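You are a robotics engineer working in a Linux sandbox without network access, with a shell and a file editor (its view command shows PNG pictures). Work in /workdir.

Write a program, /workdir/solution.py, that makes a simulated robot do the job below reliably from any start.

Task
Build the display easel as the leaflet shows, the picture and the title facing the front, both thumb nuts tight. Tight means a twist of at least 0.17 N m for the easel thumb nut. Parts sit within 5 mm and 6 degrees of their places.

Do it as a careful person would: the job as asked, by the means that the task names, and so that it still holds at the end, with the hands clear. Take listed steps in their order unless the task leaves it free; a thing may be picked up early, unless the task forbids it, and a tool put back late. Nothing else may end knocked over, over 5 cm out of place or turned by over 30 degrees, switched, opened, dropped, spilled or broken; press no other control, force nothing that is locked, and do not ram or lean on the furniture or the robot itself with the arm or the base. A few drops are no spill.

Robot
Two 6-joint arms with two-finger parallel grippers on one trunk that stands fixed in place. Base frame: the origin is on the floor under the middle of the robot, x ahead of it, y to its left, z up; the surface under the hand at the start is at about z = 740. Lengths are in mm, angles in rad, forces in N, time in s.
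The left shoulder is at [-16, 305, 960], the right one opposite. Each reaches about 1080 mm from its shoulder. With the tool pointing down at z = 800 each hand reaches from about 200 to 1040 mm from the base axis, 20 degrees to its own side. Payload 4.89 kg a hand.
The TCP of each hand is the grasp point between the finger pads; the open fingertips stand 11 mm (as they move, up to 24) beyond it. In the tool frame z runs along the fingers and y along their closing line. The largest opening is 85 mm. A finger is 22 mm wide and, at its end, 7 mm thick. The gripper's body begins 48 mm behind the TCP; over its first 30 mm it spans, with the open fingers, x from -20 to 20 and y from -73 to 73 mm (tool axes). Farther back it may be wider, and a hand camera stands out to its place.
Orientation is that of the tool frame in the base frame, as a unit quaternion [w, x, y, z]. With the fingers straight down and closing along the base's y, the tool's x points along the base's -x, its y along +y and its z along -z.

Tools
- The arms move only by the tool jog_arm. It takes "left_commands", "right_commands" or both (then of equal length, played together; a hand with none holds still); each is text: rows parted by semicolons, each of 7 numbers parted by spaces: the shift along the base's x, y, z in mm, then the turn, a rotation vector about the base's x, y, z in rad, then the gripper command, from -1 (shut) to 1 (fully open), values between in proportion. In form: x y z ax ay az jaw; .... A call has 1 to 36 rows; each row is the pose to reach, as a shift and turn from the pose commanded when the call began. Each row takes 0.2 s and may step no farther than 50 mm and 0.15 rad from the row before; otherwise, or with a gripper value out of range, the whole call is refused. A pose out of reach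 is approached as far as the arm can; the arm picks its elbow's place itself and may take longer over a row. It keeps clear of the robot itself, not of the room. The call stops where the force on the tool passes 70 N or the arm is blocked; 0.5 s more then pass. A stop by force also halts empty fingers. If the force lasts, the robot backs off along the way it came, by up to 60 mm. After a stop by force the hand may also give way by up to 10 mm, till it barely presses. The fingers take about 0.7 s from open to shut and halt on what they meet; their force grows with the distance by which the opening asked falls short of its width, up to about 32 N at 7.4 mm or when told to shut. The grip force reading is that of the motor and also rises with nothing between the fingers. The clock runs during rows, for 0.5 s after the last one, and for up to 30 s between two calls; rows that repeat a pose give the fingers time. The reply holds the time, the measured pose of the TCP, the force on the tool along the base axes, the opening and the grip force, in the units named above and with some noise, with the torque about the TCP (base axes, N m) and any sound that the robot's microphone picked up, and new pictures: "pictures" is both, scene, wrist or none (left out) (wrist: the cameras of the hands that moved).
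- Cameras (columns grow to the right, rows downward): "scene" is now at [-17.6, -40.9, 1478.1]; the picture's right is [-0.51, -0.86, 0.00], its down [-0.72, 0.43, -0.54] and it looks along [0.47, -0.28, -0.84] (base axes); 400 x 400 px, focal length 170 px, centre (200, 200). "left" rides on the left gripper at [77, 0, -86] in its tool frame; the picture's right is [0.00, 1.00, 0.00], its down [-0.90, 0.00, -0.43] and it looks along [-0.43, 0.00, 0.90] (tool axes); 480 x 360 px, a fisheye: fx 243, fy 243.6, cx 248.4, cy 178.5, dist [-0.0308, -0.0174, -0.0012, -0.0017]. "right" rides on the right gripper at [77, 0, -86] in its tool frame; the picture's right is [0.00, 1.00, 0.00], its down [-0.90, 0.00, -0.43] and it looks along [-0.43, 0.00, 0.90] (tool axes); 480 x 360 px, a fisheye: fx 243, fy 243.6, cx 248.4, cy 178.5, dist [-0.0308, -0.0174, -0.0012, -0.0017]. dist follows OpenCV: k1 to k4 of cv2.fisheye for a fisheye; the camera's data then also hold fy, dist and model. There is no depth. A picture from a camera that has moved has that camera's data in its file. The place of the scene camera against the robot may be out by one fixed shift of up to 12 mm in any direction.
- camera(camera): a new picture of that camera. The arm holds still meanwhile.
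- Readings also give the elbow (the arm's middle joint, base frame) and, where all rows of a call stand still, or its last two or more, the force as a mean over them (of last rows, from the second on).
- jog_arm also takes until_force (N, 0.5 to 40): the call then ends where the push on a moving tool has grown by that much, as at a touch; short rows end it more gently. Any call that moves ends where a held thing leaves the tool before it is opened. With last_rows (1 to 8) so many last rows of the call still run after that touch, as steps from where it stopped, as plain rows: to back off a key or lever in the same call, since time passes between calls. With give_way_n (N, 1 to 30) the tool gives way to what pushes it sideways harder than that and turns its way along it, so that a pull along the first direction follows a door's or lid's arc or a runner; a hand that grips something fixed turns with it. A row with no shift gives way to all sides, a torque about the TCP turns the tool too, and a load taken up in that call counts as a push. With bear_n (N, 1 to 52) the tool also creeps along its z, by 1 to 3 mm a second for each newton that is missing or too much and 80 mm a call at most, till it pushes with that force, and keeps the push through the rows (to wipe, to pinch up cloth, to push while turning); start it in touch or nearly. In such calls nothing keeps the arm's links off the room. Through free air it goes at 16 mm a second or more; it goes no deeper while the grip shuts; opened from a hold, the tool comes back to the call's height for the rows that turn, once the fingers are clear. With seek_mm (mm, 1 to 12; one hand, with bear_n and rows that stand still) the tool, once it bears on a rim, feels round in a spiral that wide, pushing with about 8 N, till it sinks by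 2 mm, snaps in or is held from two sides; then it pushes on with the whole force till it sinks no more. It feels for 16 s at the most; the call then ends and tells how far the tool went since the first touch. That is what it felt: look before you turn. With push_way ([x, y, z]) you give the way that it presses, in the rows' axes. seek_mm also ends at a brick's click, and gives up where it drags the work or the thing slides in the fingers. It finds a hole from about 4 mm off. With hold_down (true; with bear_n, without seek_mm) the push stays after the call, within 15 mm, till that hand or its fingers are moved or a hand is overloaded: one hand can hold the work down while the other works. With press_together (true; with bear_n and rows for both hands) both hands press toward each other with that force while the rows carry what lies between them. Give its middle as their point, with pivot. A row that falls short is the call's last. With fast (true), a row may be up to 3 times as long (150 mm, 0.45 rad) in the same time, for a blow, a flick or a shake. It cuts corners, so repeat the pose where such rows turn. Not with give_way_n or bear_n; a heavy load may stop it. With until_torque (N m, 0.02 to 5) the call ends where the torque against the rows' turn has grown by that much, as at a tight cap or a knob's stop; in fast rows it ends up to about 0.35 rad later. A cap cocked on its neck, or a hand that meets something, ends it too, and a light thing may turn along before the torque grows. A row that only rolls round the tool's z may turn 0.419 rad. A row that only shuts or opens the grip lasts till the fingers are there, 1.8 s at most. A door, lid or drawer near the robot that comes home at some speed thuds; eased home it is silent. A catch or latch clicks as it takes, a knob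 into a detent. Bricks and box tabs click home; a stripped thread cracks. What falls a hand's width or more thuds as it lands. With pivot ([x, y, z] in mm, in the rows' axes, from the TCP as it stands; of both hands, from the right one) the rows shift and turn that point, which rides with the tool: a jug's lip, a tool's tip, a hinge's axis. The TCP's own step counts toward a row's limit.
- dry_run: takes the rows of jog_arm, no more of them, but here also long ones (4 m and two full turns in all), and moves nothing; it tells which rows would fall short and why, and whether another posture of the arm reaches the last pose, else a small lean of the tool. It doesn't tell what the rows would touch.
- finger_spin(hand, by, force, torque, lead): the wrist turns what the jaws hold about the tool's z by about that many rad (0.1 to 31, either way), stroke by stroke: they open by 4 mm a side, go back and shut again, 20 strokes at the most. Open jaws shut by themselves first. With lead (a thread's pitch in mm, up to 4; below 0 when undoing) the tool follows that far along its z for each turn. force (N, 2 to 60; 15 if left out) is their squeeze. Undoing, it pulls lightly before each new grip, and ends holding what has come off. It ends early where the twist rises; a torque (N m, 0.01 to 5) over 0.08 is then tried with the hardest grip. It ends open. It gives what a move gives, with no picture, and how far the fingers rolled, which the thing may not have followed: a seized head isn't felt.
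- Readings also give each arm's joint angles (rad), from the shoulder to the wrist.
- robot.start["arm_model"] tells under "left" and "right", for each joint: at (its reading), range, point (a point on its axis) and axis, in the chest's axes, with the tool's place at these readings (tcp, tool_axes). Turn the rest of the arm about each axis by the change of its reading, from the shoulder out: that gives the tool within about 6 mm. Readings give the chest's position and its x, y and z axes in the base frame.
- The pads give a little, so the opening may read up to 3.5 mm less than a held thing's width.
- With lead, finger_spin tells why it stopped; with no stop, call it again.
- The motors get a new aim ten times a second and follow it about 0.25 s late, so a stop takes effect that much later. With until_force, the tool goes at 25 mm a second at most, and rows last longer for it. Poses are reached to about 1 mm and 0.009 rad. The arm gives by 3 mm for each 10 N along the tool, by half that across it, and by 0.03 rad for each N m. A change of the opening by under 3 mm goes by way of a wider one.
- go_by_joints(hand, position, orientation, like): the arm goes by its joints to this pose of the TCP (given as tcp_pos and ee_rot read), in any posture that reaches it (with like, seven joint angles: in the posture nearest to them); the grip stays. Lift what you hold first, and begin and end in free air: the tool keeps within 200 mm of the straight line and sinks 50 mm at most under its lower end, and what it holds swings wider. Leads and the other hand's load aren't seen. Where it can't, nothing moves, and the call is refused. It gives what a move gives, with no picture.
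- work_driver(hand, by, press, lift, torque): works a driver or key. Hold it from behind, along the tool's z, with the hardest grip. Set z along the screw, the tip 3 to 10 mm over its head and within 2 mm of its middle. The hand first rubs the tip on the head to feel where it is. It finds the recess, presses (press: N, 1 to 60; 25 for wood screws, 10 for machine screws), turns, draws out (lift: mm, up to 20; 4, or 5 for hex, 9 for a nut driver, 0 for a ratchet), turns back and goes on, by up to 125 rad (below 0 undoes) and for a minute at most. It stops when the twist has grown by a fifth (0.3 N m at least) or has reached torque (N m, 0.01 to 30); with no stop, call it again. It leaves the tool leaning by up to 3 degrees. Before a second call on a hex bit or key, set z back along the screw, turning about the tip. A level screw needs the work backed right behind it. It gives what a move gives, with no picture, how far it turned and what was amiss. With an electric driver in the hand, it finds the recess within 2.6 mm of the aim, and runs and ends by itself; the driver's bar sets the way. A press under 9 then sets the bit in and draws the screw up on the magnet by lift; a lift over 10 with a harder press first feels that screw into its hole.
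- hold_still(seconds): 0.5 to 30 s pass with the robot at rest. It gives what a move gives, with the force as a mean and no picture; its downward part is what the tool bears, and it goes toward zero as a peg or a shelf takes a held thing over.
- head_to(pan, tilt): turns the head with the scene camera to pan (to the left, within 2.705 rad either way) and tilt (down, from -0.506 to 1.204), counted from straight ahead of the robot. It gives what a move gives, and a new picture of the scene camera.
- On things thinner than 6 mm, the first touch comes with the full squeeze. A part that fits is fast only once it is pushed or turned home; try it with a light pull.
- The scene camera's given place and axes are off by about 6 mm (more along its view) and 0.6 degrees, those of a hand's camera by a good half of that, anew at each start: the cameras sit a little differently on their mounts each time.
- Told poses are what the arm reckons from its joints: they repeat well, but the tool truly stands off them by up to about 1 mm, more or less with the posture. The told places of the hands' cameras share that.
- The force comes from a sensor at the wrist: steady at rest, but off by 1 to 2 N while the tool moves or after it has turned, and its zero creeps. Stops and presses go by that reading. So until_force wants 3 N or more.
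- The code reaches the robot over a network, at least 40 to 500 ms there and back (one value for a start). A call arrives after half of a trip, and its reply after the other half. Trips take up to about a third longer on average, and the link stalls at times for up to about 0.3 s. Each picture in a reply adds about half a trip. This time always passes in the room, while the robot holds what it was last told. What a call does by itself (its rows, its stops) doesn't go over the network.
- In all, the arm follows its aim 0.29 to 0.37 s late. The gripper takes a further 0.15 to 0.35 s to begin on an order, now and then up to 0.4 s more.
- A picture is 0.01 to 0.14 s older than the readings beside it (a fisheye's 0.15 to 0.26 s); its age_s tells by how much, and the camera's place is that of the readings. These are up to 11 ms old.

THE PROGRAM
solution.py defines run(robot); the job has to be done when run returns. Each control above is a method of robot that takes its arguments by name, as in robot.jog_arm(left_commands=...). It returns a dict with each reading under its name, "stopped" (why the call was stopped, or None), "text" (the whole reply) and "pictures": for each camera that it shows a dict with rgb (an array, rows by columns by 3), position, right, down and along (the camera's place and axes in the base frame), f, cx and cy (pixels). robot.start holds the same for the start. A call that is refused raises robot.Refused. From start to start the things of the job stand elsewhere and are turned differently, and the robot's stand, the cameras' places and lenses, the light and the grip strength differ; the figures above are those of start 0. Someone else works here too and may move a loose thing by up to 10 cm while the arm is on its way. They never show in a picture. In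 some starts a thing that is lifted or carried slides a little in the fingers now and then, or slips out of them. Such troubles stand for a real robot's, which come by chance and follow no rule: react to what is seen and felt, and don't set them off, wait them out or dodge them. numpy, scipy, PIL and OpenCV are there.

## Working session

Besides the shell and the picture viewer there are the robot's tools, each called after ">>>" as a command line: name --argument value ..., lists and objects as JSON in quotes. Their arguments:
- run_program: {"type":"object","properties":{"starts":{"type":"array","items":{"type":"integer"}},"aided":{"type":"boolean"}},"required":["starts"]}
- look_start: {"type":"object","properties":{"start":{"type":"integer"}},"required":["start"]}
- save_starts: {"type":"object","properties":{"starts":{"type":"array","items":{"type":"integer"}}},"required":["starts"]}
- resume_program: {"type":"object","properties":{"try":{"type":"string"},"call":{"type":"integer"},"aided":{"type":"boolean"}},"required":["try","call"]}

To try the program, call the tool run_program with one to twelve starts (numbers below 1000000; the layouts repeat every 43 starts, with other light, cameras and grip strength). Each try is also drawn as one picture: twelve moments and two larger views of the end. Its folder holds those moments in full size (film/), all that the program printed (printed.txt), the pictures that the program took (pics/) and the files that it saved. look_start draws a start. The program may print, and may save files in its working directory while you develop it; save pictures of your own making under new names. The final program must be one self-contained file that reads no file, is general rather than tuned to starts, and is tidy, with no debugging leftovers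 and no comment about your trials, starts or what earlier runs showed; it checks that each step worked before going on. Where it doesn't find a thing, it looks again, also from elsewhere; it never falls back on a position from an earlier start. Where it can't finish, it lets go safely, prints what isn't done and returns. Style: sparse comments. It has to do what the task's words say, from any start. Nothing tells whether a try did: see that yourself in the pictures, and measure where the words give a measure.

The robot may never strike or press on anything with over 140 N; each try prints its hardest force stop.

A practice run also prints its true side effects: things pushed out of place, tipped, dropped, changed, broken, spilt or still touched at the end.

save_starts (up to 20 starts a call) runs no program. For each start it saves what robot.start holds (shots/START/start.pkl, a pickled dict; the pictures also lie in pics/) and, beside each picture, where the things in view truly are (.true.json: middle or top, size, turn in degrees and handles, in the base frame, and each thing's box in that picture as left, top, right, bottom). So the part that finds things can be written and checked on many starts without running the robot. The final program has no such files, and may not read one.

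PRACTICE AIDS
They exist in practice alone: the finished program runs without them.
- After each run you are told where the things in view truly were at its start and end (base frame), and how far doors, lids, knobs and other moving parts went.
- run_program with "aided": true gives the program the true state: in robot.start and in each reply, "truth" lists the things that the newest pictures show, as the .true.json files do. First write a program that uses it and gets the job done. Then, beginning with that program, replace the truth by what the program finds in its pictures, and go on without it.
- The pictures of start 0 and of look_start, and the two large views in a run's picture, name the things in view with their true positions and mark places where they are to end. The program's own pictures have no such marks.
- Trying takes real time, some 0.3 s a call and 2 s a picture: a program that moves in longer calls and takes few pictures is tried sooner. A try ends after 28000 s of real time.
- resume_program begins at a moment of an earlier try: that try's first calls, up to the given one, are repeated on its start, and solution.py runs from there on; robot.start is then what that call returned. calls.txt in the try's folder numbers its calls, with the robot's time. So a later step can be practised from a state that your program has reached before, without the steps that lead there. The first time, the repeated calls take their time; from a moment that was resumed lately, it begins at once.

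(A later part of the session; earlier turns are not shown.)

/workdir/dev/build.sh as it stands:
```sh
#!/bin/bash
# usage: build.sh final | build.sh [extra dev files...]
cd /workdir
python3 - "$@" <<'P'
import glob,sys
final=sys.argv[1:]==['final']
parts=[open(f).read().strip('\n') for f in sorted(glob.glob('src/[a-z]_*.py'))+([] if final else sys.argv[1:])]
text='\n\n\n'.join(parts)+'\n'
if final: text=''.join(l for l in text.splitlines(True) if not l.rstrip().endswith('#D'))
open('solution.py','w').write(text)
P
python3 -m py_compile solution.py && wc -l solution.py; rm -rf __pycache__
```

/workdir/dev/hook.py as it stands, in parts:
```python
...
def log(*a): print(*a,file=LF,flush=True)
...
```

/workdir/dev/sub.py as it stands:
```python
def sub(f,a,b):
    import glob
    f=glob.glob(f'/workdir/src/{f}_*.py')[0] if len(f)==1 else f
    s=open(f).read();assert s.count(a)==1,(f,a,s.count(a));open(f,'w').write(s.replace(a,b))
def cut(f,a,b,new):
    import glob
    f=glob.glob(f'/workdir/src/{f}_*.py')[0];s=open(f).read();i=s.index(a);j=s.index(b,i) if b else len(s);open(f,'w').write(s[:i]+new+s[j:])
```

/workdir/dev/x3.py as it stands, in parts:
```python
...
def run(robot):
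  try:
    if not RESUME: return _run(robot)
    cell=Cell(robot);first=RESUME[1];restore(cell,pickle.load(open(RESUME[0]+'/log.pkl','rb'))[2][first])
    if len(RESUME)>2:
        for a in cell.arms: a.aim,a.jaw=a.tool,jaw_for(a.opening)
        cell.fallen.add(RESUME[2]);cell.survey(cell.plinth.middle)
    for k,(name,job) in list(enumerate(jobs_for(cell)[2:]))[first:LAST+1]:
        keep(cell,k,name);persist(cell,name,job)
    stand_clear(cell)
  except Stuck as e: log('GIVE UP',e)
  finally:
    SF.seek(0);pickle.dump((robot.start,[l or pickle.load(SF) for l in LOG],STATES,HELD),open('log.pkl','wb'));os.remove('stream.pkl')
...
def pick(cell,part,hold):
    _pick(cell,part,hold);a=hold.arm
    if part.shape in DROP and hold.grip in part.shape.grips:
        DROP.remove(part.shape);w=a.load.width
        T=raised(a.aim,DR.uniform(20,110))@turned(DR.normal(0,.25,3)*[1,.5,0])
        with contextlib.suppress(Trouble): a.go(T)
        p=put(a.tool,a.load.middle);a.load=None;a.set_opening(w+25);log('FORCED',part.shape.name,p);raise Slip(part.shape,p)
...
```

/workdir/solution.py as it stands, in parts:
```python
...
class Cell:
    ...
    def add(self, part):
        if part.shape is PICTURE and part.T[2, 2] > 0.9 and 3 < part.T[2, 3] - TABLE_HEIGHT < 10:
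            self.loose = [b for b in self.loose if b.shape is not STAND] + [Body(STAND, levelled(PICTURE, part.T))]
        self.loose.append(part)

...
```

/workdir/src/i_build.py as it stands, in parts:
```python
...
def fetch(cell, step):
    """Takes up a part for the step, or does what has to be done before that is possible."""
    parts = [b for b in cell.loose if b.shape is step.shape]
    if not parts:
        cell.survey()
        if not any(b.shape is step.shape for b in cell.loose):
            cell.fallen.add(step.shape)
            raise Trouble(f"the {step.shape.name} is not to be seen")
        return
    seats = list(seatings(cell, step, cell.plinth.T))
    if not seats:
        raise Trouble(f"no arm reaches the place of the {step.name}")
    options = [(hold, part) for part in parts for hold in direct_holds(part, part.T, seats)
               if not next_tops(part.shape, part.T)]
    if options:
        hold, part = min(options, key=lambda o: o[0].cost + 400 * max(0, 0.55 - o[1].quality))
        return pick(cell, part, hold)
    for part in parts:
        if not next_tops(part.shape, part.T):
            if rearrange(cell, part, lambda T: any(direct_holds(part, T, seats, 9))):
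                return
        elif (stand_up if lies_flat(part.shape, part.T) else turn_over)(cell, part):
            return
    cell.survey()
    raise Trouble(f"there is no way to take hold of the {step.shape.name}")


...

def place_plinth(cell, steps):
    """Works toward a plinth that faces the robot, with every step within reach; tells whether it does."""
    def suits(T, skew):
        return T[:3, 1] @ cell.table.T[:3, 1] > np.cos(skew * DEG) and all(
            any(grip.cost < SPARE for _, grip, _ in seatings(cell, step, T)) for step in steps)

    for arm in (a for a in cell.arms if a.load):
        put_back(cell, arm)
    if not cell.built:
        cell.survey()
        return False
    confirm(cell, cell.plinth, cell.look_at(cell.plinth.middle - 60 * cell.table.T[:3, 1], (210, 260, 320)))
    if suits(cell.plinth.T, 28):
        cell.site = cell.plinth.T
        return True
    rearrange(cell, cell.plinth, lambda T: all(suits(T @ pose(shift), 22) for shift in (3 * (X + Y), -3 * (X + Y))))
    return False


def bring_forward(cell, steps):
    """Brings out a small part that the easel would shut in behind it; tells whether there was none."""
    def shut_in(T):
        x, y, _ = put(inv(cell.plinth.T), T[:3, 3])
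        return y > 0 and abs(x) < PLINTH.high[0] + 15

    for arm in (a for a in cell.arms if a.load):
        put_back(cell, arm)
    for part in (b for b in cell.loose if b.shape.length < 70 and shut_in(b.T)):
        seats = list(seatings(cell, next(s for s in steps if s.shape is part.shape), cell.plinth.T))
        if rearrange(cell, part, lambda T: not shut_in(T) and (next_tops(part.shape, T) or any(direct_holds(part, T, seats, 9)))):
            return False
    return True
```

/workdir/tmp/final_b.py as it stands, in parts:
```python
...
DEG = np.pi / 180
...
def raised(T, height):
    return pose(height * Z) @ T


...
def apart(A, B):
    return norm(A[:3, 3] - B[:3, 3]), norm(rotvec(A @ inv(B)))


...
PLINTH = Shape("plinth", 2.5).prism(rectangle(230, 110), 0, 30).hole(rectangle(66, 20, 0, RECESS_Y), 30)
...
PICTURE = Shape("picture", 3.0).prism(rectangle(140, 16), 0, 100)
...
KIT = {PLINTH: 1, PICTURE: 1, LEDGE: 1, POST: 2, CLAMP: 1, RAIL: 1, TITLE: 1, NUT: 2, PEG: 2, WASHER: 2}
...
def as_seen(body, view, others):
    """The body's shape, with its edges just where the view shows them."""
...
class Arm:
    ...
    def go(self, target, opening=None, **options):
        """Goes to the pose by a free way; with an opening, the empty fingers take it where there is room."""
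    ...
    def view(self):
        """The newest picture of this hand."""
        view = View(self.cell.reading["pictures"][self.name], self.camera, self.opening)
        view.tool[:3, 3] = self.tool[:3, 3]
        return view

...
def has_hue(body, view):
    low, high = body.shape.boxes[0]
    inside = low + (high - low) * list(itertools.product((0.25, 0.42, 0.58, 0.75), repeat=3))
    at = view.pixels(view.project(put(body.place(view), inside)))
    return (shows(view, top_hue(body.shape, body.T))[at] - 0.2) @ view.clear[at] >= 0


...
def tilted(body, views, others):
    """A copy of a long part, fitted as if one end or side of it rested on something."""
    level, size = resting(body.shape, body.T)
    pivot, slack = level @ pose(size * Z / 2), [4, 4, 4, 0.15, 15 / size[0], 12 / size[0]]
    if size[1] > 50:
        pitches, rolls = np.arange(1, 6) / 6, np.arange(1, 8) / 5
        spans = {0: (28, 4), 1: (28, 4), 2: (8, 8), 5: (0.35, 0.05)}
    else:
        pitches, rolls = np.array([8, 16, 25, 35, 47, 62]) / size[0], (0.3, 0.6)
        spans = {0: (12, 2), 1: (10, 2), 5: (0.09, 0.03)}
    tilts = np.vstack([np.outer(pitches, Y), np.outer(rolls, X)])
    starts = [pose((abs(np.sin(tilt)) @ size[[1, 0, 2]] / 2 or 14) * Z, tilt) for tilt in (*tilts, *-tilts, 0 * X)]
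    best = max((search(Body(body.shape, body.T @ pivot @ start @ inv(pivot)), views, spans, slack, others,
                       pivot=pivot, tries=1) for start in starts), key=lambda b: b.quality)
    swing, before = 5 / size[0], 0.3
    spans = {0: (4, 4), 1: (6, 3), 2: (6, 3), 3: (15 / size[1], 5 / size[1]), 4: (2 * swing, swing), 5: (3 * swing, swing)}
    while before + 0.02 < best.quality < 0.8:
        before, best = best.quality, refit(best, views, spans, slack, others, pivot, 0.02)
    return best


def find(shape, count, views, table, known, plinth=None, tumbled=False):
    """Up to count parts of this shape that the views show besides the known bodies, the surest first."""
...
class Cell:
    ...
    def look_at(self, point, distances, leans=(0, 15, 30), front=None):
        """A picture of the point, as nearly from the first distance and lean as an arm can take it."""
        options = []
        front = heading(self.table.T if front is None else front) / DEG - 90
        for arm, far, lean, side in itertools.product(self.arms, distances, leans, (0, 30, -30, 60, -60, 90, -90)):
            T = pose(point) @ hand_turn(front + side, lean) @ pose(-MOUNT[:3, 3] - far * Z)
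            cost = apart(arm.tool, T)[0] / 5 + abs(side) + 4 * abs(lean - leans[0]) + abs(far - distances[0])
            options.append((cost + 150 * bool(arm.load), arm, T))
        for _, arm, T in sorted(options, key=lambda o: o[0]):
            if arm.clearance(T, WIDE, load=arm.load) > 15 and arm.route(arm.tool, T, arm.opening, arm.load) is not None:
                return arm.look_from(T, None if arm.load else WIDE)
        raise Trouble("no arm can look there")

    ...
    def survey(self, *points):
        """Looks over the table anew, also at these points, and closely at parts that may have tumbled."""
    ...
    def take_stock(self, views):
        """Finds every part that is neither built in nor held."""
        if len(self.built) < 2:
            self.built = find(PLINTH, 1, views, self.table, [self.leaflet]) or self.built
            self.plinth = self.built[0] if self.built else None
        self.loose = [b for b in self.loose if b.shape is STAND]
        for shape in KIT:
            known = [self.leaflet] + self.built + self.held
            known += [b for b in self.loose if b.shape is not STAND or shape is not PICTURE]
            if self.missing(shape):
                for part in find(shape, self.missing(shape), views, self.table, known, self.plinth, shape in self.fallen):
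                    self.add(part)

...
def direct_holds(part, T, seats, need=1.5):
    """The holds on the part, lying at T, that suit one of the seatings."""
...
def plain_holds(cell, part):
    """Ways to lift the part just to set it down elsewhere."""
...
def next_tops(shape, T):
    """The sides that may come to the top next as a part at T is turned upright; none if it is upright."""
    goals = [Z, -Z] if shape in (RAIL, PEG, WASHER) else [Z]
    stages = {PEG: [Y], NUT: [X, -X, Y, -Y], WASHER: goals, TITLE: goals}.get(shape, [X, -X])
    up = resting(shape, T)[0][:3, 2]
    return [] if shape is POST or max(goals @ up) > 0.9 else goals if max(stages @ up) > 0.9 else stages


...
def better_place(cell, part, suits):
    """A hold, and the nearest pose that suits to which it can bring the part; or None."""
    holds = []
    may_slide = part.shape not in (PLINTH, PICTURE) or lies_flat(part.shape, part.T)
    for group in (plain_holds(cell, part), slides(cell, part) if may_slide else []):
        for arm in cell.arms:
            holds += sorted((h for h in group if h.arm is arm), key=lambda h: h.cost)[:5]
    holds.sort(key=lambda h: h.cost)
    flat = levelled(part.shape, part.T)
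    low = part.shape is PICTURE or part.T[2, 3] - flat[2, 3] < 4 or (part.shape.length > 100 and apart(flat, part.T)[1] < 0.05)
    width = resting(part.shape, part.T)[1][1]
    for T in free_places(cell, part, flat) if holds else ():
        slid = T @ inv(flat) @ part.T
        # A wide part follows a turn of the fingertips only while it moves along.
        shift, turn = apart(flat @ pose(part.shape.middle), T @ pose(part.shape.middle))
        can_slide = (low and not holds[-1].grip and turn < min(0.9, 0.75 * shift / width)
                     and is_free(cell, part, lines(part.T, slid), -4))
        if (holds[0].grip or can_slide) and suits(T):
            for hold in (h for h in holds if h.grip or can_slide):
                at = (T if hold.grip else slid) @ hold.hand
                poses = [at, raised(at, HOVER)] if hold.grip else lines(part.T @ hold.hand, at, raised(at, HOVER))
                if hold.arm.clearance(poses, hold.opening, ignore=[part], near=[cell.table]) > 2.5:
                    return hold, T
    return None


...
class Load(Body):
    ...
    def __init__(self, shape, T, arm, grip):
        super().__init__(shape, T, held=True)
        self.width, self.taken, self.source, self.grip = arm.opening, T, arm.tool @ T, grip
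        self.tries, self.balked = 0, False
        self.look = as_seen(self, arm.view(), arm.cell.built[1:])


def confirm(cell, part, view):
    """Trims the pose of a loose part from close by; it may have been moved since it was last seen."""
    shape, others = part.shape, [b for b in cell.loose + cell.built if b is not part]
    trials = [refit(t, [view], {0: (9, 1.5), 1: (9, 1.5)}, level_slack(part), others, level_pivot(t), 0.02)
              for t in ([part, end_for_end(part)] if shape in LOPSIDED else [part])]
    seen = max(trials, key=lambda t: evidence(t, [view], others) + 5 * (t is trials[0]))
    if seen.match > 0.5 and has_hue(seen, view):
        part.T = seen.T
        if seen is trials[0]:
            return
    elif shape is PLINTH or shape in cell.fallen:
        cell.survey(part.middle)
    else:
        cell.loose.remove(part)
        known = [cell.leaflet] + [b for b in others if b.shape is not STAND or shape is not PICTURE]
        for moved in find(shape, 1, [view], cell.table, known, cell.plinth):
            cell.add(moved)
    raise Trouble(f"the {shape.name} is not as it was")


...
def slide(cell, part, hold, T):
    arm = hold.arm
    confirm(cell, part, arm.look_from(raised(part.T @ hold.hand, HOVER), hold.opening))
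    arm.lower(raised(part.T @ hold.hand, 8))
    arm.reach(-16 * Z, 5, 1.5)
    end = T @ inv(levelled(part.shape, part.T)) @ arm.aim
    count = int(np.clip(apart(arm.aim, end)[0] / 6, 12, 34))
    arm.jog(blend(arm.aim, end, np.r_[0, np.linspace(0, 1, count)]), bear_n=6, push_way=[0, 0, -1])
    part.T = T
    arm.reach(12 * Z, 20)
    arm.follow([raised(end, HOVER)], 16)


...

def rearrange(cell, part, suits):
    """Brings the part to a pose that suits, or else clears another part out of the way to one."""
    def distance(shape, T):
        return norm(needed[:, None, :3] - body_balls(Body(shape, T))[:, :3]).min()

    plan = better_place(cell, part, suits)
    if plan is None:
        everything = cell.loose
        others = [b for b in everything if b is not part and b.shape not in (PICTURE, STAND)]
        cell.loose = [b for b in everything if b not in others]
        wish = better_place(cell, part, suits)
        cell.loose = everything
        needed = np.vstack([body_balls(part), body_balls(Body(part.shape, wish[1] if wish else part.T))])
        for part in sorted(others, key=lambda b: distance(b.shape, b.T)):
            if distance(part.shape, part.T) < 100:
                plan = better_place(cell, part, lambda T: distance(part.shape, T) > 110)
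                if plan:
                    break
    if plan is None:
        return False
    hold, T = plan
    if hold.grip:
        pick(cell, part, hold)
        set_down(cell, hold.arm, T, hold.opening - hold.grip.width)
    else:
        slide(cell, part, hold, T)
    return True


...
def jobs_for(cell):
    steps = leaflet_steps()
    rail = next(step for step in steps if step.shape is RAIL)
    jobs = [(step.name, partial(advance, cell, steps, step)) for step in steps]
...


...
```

```bash
cd /workdir/dev; grep -n "\.place(" ../src/*.py | cut -c1-140; python3 - <<'P'
from sub import *
sub('e','''    if size[1] > 50:
''','''    if body.shape is PICTURE:
''')
sub('e','/ size[0], (0.3, 0.6)','/ size[0], np.array([10, 20]) / max(size[1], 33)')
sub('f','''            self.built = find(PLINTH, 1, views, self.table, [self.leaflet]) or self.built
''','''            if not any(b.shape is PLINTH for b in self.held):
                self.built = find(PLINTH, 1, views, self.table, [self.leaflet], None, PLINTH in self.fallen) or self.built
''')
sub('f','150 * bool(arm.load)','400 * bool(arm.load)')
sub('h','''        self.tries, self.balked = 0, False
        self.look = as_seen(self, arm.view(), arm.cell.built[1:])
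''','''        self.arm, self.tries, self.balked = arm, 0, False
        self.look = as_seen(self, arm.view(), arm.cell.built[1:])

    def place(self, view):
        return (view.tool if view.camera is self.arm.camera else self.arm.tool) @ self.T
''')
sub('h','''    if seen.match > 0.5 and has_hue(seen, view):''','''    if seen.match > 0.5 and (has_hue(seen, view) or seen.quality > max(0.65, 0.85 - 0.07 * cell.troubles)):''')
sub('i','''def place_plinth(cell, steps):''','''def look_under_plinth(cell):
    """Lifts a plinth that may have fallen on another part, and looks what lies there."""
    holds = plain_holds(cell, cell.plinth)
    if holds and (cell.plinth.T[2, 2] < np.cos(DEG) or any(map(cell.missing, KIT))):
        hold = min(holds, key=lambda h: h.cost)
        pick(cell, cell.plinth, hold)
        with contextlib.suppress(Bump):
            hold.arm.go(raised(hold.arm.aim, 110))
    cell.fallen.remove(PLINTH)
    cell.survey()


def place_plinth(cell, steps):''')
sub('i','''        with contextlib.suppress(Bump):
            hold.arm.go(raised(hold.arm.aim, 110))
''','''        hold.arm.go(raised(hold.arm.aim, 110))
''')
sub('i','''        cell.survey()
        return False
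    confirm(cell, cell.plinth,''','''        cell.survey()
        return False
    if PLINTH in cell.fallen:
        look_under_plinth(cell)
        return False
    confirm(cell, cell.plinth,''')
sub('i','''    if suits(cell.plinth.T, 28):''','''    if suits(cell.plinth.T, 28):''')
sub('x3.py','''    for k,(name,job) in list(enumerate(jobs_for(cell)[2:]))[first:LAST+1]:''','''    for k,(name,job) in list(enumerate(jobs_for(cell),-2))[first+2:LAST+3]:''')
P
cd ..; cat > tmp/cfg.py <<'E'
import os
RESUME=('/workdir/runs/031_start219',-2,PLINTH);LAST=0;CAP=900
DROPS={}
E
dev/build.sh dev/hook.py tmp/cfg.py dev/x3.py
```

```text
../src/c_vision.py:138:        back = inv(body.place(view))
../src/c_vision.py:153:        s, T, eye = body.shape.samples, body.place(view), view.eye[:3, 3]
../src/c_vision.py:174:        T = self.body.place(self.view)
../src/c_vision.py:215:        shape.samples[o.kept, :3] += shift @ body.place(view)[:3, :3]
../src/c_vision.py:240:                miss, J = o.misses(), o.lever(body.place(o.view) @ pivot)
../src/c_vision.py:263:        at = o.view.pixels(o.view.project(put(body.place(o.view) @ changes, o.points[every])))
../src/e_find.py:149:    at = view.pixels(view.project(put(body.place(view), inside)))
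../src/e_find.py:160:            for uv in view.project(put(body.place(view), blocks)):
2379 solution.py
```

>>> resume_program --try "031_start219" --call 16 --aided true

```text
start 219: the program ran to its end; ended at 443 s after 126 calls; force stops 0; side effects: none; picture: runs/032_start219/film.png
truly, at the start (base frame, mm): weighted easel plinth middle [526.0, -344.0, 755.0], turned 77.0 degrees; easel post middle [496.0, -179.0, 748.0], turned -91.0 degrees; tusk peg middle [404.0, -299.0, 745.0], turned 26.0 degrees; thick washer middle [309.0, -344.0, 743.0], turned 112.0 degrees; easel post middle [489.0, -145.0, 748.0], turned -90.0 degrees; tusk peg middle [344.0, -530.0, 745.0], turned 3.0 degrees; thick washer middle [307.0, -259.0, 743.0], turned -136.0 degrees; wide picture ledge middle [484.0, -540.0, 748.0], turned 0.0 degrees; display picture middle [404.0, -82.0, 796.0], turned -19.0 degrees; clamp bar middle [386.0, -614.0, 748.0], turned -172.0 degrees; head rail middle [640.0, -651.0, 746.0], turned 169.0 degrees; sloped title block middle [418.0, -395.0, 750.0], turned -97.0 degrees; easel thumb nut middle [328.0, -465.0, 747.0], turned 104.0 degrees; easel thumb nut middle [314.0, -421.0, 747.0], turned 83.0 degrees; grooved picture block middle [404.0, -82.0, 749.0], turned -19.0 degrees; easel leaflet middle [727.0, -325.0, 873.0], turned -90.0 degrees
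truly, at the end (base frame, mm): weighted easel plinth middle [511.0, -329.0, 755.0], turned -74.0 degrees; easel post middle [496.0, -179.0, 748.0], turned -91.0 degrees; tusk peg middle [404.0, -299.0, 745.0], turned 26.0 degrees; thick washer middle [309.0, -344.0, 743.0], turned 112.0 degrees; easel post middle [545.0, -411.0, 864.0], turned -74.0 degrees; tusk peg middle [344.0, -530.0, 745.0], turned 3.0 degrees; thick washer middle [307.0, -259.0, 743.0], turned -136.0 degrees; wide picture ledge middle [484.0, -540.0, 748.0], turned 0.0 degrees; display picture middle [404.0, -82.0, 796.0], turned -19.0 degrees; clamp bar middle [386.0, -614.0, 748.0], turned -172.0 degrees; head rail middle [640.0, -651.0, 746.0], turned 169.0 degrees; sloped title block middle [400.0, -403.0, 750.0], turned -99.0 degrees; easel thumb nut middle [328.0, -465.0, 747.0], turned 104.0 degrees; easel thumb nut middle [314.0, -421.0, 747.0], turned 83.0 degrees
plinth: the plinth slipped out of the fingers
```

```bash
cd /workdir; head -44 runs/032_start219/log.txt | cut -c1-160
```

```text
cwd /workdir/runs/032_start219
stock (15, 'MISS', [], 'FALSE', [])
stock (15, 'MISS', [], 'FALSE', [])
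== -2 plinth call 15 t 92.9
confirm #16 plinth [ 0.2  0.9 -0.1] 0.97 324 q 0.82/169 0.60/98 true[0.5 0.3 0.6] y0 t5
 shut #19 r [ 524.4 -336.7  787.4] w 81.4 F [-1.2, 1.8, -0.3] M [-0.02, 0.18, 0.18]
stock (14, 'MISS', ['plinth'], 'FALSE', [])
 down #31 r [ 524.  -334.4  778.2] w 81.4 F [0.0, -0.4, -9.4] M [0.18, -0.18, -0.05] stopped in row 17 (right hand): touch
confirm #34 plinth [ 0.5 -0.9 -0.8] 0.94 331 q 0.82/173 0.63/110 true[-0.8 -0.5  0.8] y-0 t0
rearrange plinth left carry [-0.  -0.   0.8] [ 0. -0. 40.]
confirm #36 plinth [ 0.4  0.8 -0.2] 0.95 322 q 0.86/180 0.63/108 true[ 0.1 -0.5  1. ] y-0 t0
 shut #41 l [ 524.3 -335.3  778.2] w 81.4 F [1.9, -1.8, -0.7] M [0.29, 0.07, -0.08]
 STOP #42 l [ 525.1 -335.6  808. ] w 69.1 F [1.4, 0.6, -0.4] M [-0.1, 0.2, 0.01] stopped in row 6 (left hand): the held thing left the tool; the commanded pose 
TROUBLE the plinth slipped out of the fingers #43
stock (15, 'MISS', [], 'FALSE', [])
stock (15, 'MISS', [], 'FALSE', [])
stock (15, 'MISS', [], 'FALSE', [])
confirm #59 plinth [ 0.   0.6 -0.5] 0.92 332 q 0.82/174 0.63/111 true[-0.1 -0.1  1. ] y0 t0
rearrange plinth left carry [-0. -0.  1.] [ 0. -0. 40.]
confirm #62 plinth [ 0.1  0.5 -0.1] 0.93 321 q 0.87/181 0.65/112 true[ 0.4 -0.   1.1] y0 t0
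 shut #68 l [ 524.  -334.5  778.3] w 81.4 F [-2.2, 1.7, 3.4] M [-0.07, -0.48, -0.12]
 down #72 l [ 525.  -325.6  778.5] w 81.4 F [-1.1, 0.4, -10.1] M [-0.06, -0.29, -0.01] stopped in row 17 (left hand): touch
confirm #75 plinth [-0.2 -0.4 -0.4] 0.93 282 q 0.70/114 0.46/46 true[-0.5  0.3  0.4] y0 t0
== -1 small parts call 75 t 310.7
== 0 right post call 75 t 310.7
rearrange post right carry [-150.   -50.1    0.5] [ -0.  -0. -80.]
confirm #78 post [ 1.3  0.6 -0. ] 0.95 163 q 0.91/116 0.89/86 true[-0.1 -0.6 -1.3] y0 t90
 shut #81 r [ 555.  -145.2  764.6] w 15.8 F [-0.3, -0.8, -0.3] M [0.09, -0.13, 0.0]
 down #85 r [ 350.7 -259.8  764.9] w 15.8 F [0.0, -0.2, -0.1] M [0.02, 0.0, 0.0] stopped in row 17 (right hand): touch
confirm #88 post [-0.5  1.2  0. ] 1.00 150 q 0.95/112 0.80/72 true[-0.5  0.  -0.6] y0 t90
 shut #91 r [ 338.  -192.   766.5] w 15.8 F [0.0, 0.1, -0.1] M [-0.02, 0.0, 0.01]
 plinth [-0.3 -0.2 -0.1] -0.13 0.89 226 true[-0.2  0.5  0.5] y0 t0
 plinth [-0.2 -0.  -0.2] -0.21 0.89 473 true[-0.4  0.3  0.6] y0 t0
 dab [0. 0.] miss [-0.4  0.2] stop 20.4 20.4 [-0.6  0.3 20.4] True true[-0.2  0.8 20.8] y0 t0
 dab [ 0.  -2.2] miss [0.2 0.2] stop 19.6 19.7 [ 0.2 -1.  19.7] True true[ 0.2 -1.3 19.8] y0 t1
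 dab [0.  2.2] miss [-0.2 -0.4] stop 23.3 23.5 [-0.2  2.2 23.5] True true[ 0.   1.8 22.8] y0 t1
 dab [ 0.2 -1. ] miss [-0.4  0.2] stop 20.2 20.5 [-0.4 -0.8 20.5] True true[-0.5 -0.1 19.8] y-1 t1
 dab [0.2 0.3] miss [0.2 0.5] stop 22.2 22.5 [-0.1  0.7 22.5] True true[ 0.   1.8 22.8] y0 t0
 dab [ 0.2 -2.3] miss [-0.2 -0.3] stop 20.1 20.4 [-0.2 -1.2 20.5] True true[-0.8 -1.1 19.8] y-1 t1
 dab [ 1.3 -0.4] miss [0.1 0.2] stop 21.8 22.1 [ 0.9  0.2 22.1] True true[ 1.7  0.3 21.8] y0 t1
 dab [-1.  -1.7] miss [ 0.1 -0.4] stop -0.6 -0.4 [-0.6 -1.2 -0.4] True true[-0.5 -0.1 -0.2] y0 t1
 plinth [-0.1  0.2 -0.3] -0.00 0.75 486 true[-0.5  0.1  0.7] y0 t0
 seen #131 [-0.1 -0.7 -0.6] [ 0.2 -0.1  0. ] max -0.6 0.83 314 true[-0.3  0.3 -1. ] y0 t0
== 14 end call 131 t 438.8
```

```bash
cd /workdir; python3 - <<'P'
import glob,re,collections
D=collections.defaultdict(list);tw=[];sq=[];mx=collections.defaultdict(list)
for f in sorted(glob.glob('runs/025_*/log.txt')+glob.glob('runs/028_*/log.txt')+glob.glob('runs/031_*/log.txt')):
    for blk in re.split(r'^== ',open(f).read(),flags=re.M)[1:]:
        name=re.match(r'-?\d+ (.*) call',blk).group(1).replace('left ','').replace('right ','')
        n=blk.count('\n dab')
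        if n: D[name].append(n)
        m=re.findall(r' seen #.*max (\S+) (\S+) (\S+)',blk)
        if m: mx[name].append(tuple(map(float,m[-1])))
        sq+=map(float,re.findall(r' square (\S+)',blk))
for k,v in D.items(): print(k,sorted(collections.Counter(v).items()),'proud max',sorted(x[0] for x in mx[k])[-3:],'match min',sorted(x[1] for x in mx[k])[:3])
print(sorted(sq))
P
```

```text
post [(1, 49), (2, 9), (3, 1), (4, 3), (5, 1), (6, 1), (7, 1)] proud max [0.3, 0.3, 0.3] match min [0.71, 0.76, 0.77]
peg [(1, 64)] proud max [1.4, 1.6, 2.0] match min [0.61, 0.66, 0.66]
ledge [(1, 32)] proud max [0.8, 1.4, 1.4] match min [0.91, 0.94, 0.94]
picture [(1, 26), (3, 2), (4, 3)] proud max [0.6, 0.6, 0.6] match min [0.78, 0.8, 0.81]
clamp bar [(1, 29), (2, 1)] proud max [0.5, 0.6, 0.8] match min [0.88, 0.9, 0.92]
head rail [(1, 29), (2, 1)] proud max [1.5, 1.5, 2.0] match min [0.74, 0.77, 0.8]
washer [(1, 58), (3, 2)] proud max [1.0, 1.0, 1.2] match min [0.83, 0.85, 0.86]
thumb nut [(1, 55), (3, 4)] proud max [0.8, 0.8, 0.9] match min [0.88, 0.88, 0.89]
title block [(1, 23), (2, 2), (3, 1), (4, 1), (5, 1)] proud max [1.5, 1.7, 1.8] match min [0.67, 0.81, 0.86]
[0.3, 0.8, 0.8, 0.8, 0.8, 1.0, 1.1, 1.2, 1.3, 1.3, 1.4, 1.5, 1.6, 1.6, 1.6, 1.6, 1.6, 1.6, 1.7, 1.7, 1.7, 1.8, 1.9, 1.9, 2.0, 2.1, 2.1, 2.1, 2.2, 2.3, 2.5]
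```

```bash
cd /workdir; dev/build.sh final; sed -n 1,22p solution.py; grep -nE "#" solution.py | grep -v -- "-----" | cut -c1-150; python3 - <<'P'
import ast,re,collections,builtins
s=open('solution.py').read();t=ast.parse(s);words=collections.Counter(re.findall(r'\w+',s))
defs=set()
for n in ast.walk(t):
    if isinstance(n,(ast.FunctionDef,ast.ClassDef)): defs.add(n.name)
    if isinstance(n,ast.Name) and isinstance(n.ctx,ast.Store): defs.add(n.id)
    if isinstance(n,ast.arg): defs.add(n.arg)
    if isinstance(n,ast.alias): defs.add(n.asname or n.name)
    if isinstance(n,ast.ExceptHandler) and n.name: defs.add(n.name)
print('once:',[d for d in defs if words[d]==1])
print('undefined:',{n.id for n in ast.walk(t) if isinstance(n,ast.Name) and n.id not in defs and not hasattr(builtins,n.id)})
for f in ast.walk(t):
    if isinstance(f,ast.FunctionDef):
        st={n.id for n in ast.walk(f) if isinstance(n,ast.Name) and isinstance(n.ctx,ast.Store)}|{a.arg for a in f.args.args}
        ld={n.id for n in ast.walk(f) if isinstance(n,ast.Name) and isinstance(n.ctx,ast.Load)}
        if st-ld-{'_','self'}: print(f.name,st-ld-{'_','self'})
at={n.attr for n in ast.walk(t) if isinstance(n,ast.Attribute) and isinstance(n.ctx,ast.Store)}-{n.attr for n in ast.walk(t) if isinstance(n,ast.Attribute) and isinstance(n.ctx,ast.Load)}
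print('attrs unused',at);print('long',[(i+1,len(l)) for i,l in enumerate(s.split('\n')) if len(l)>125])
P
```

```text
2265 solution.py
"""Builds the display easel. Lengths are in mm; poses are 4 x 4 matrices."""
import contextlib
import copy
import itertools
from functools import partial

import cv2
import numpy as np
from scipy.spatial.transform import Rotation

X, Y, Z = np.eye(3)
DEG = np.pi / 180
inv = np.linalg.inv


class Trouble(Exception):
    """A step did not work this time."""


class Bump(Trouble):
    """What a hand felt does not agree with what was seen."""

175:# Each part's frame is as it sits in the easel: origin at its foot, x to the right, y to the back.
218:# The outline of the open gripper in its own camera; one half, in the tool frame.
233:# Shadows only scale the table's colour, so steps along it count less than steps across it.
417:        # Light spreads, so that the steepest slope lies a little toward the dark side of an edge.
944:# A hue is log(red / green) and log(blue / green), then how far each may be out.
950:# The ways a part can lie, as turns in degrees; the usual one first.
1327:SPARE = 50.0  # the cost of a grip that only serves a part which has rolled over
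1468:    # Leaning fingers take a disc near their lower corners.
1493:        # A small part falls flat by itself from a slant.
1502:            # The fingertips go as deep as the table allows both before and after the turn.
1603:        # A wide part follows a turn of the fingertips only while it moves along.
1679:        # Only its cross edges show whether a bar is still where it was along its length.
1845:# Where to try a part that does not go in at once: rings round the aim, and the aim again after each.
1848:# The hand's camera hardly shows a post that has slid toward the fingertips.
1850:# Parts that stand only this much too high when they miss their seats.
1852:# The built part that a part has to meet, and the offset of that one which is mere play.
1923:        # A part that has slid down in the fingers stops early, but still lower than it did on the rim.
once: []
undefined: set()
attrs unused set()
long [(1599, 127), (2202, 130)]
```

```bash
cd /workdir/dev; python3 - <<'P'
from sub import *
sub('g','''    low = part.shape is PICTURE or part.T[2, 3] - flat[2, 3] < 4 or (part.shape.length > 100 and apart(flat, part.T)[1] < 0.05)
''','''    level_bar = part.shape.length > 100 and apart(flat, part.T)[1] < 0.05
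    steady = part.shape is PICTURE or level_bar or part.T[2, 3] - flat[2, 3] < 4
''')
sub('g','can_slide = (low and','can_slide = (steady and')
sub('i','''        return y > 0 and abs(x) < PLINTH.high[0] + 15
''','''        return y > 0 and abs(x) < PLINTH.high[0] + 15

    def suits(T):
        return not shut_in(T) and (next_tops(part.shape, T) or any(direct_holds(part, T, seats, 9)))
''')
sub('i','''rearrange(cell, part, lambda T: not shut_in(T) and (next_tops(part.shape, T) or any(direct_holds(part, T, seats, 9))))''','rearrange(cell, part, suits)')
sub('h','bear_n=6, push_way=[0, 0, -1])','bear_n=6, push_way=[0, 0, -1], until_force=25)')
P
cd ..; grep -E "^== 7|rail .* slide" runs/031_start2{16,17,22,23}/log.txt | cut -c1-130; cat > tmp/cfg.py <<'E'
import os
RESUME=('/workdir/runs/031_start217',7);LAST=7;CAP=1000
DROPS={}
E
dev/build.sh dev/hook.py tmp/cfg.py dev/x3.py
```

```text
runs/031_start216/log.txt:== 7 head rail call 136 t 418.3
runs/031_start216/log.txt:rearrange head rail right slide [-53.   53.1   0.2] [ 0.  0. -0.]
runs/031_start217/log.txt:== 7 head rail call 147 t 472.9
runs/031_start217/log.txt:rearrange head rail right slide [-125.1   74.8    1.3] [ 0. -0. -0.]
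runs/031_start222/log.txt:== 7 head rail call 125 t 415.7
runs/031_start222/log.txt:rearrange head rail right slide [-141.4  -35.6    1.3] [ 0.  0. 40.]
runs/031_start223/log.txt:== 7 head rail call 138 t 439.0
runs/031_start223/log.txt:rearrange head rail right slide [-141.6  -34.8    0.2] [  0.  -0. -40.]
2383 solution.py
```

>>> resume_program --try "031_start217" --call 147 --aided true

```text
start 217: the program ran to its end; ended at 548 s after 23 calls; force stops 0; side effects: none; picture: runs/033_start217/film.png
truly, at the start (base frame, mm): weighted easel plinth middle [654.0, -350.0, 755.0], turned -80.0 degrees; easel post middle [582.0, -183.0, 748.0], turned -91.0 degrees; tusk peg middle [492.0, -409.0, 745.0], turned 127.0 degrees; thick washer middle [539.0, -68.0, 743.0], turned -37.0 degrees; easel post middle [590.0, -138.0, 748.0], turned -91.0 degrees; tusk peg middle [464.0, -340.0, 745.0], turned 28.0 degrees; thick washer middle [509.0, -684.0, 743.0], turned -64.0 degrees; wide picture ledge middle [561.0, -541.0, 748.0], turned 2.0 degrees; display picture middle [692.0, -65.0, 796.0], turned 27.0 degrees; clamp bar middle [600.0, -608.0, 748.0], turned -3.0 degrees; head rail middle [735.0, -669.0, 746.0], turned 1.0 degrees; sloped title block middle [542.0, -317.0, 750.0], turned -79.0 degrees; easel thumb nut middle [542.0, -481.0, 747.0], turned 63.0 degrees; easel thumb nut middle [434.0, -454.0, 747.0], turned 72.0 degrees; grooved picture block middle [692.0, -65.0, 749.0], turned 27.0 degrees
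truly, at the end (base frame, mm): weighted easel plinth middle [654.0, -350.0, 755.0], turned -80.0 degrees; easel post middle [679.0, -435.0, 864.0], turned -80.0 degrees; tusk peg middle [646.0, -262.0, 797.0], turned -80.0 degrees; thick washer middle [539.0, -68.0, 743.0], turned -37.0 degrees; easel post middle [649.0, -262.0, 864.0], turned -80.0 degrees; tusk peg middle [676.0, -436.0, 797.0], turned -80.0 degrees; thick washer middle [509.0, -684.0, 743.0], turned -64.0 degrees; wide picture ledge middle [664.0, -348.0, 810.0], turned -80.0 degrees; display picture middle [664.0, -347.0, 862.0], turned -80.0 degrees; clamp bar middle [664.0, -348.0, 914.0], turned -80.0 degrees; head rail middle [664.0, -348.0, 961.0], turned -80.0 degrees; sloped title block middle [542.0, -317.0, 750.0], turned -79.0 degrees; easel thumb nut middle [542.0, -481.0, 747.0], turned 63.0 degrees; easel thumb nut middle [434.0, -454.0, 747.0], turned 72.0 degrees
```

```bash
cd /workdir; head -9 runs/033_start217/log.txt | cut -c1-170
```

```text
cwd /workdir/runs/033_start217
== 7 head rail call 147 t 472.9
rearrange head rail right slide [-125.1   74.8    1.3] [ 0. -0. -0.]
confirm #148 head rail [ 0.4 -0.4  0.2] 1.00 285 q 0.91/175 true[-0.1 -0.2  1.1] y-0 t0
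 touch #150 r [ 734.5 -670.   770.9] w 69.8 F [0.7, 0.3, 1.5] M [-0.02, 0.02, -0.06] stopped in row 9 (right hand): touch
 slid #151 r [ 610.  -594.9  770.7] w 71.0 F [2.2, -1.7, 6.5] M [-0.04, -0.12, 0.01]
confirm #154 head rail [ 1.8  0.6 -0.4] 1.00 183 q 0.91/111 true[ 0.6 -0.   0.4] y-0 t0
 shut #158 r [ 611.3 -592.6  765.3] w 24.2 F [-0.6, 0.0, 0.1] M [0.03, 0.02, 0.0]
 plinth [-0.  0.  0.] -0.00 0.00 0 true[ 0.2 -0.   0.9] y0 t0
```

```bash
cd /workdir; dev/build.sh final; grep -cE "[^.]\blog\(.*'|\bnote\(|\berr\(|LOG|TRIALS|HELD|#D|open\(" solution.py; cp solution.py tmp/final_c.py; rm -rf tmp/src034; cp -r src tmp/src034
```

```text
2269 solution.py
0
```

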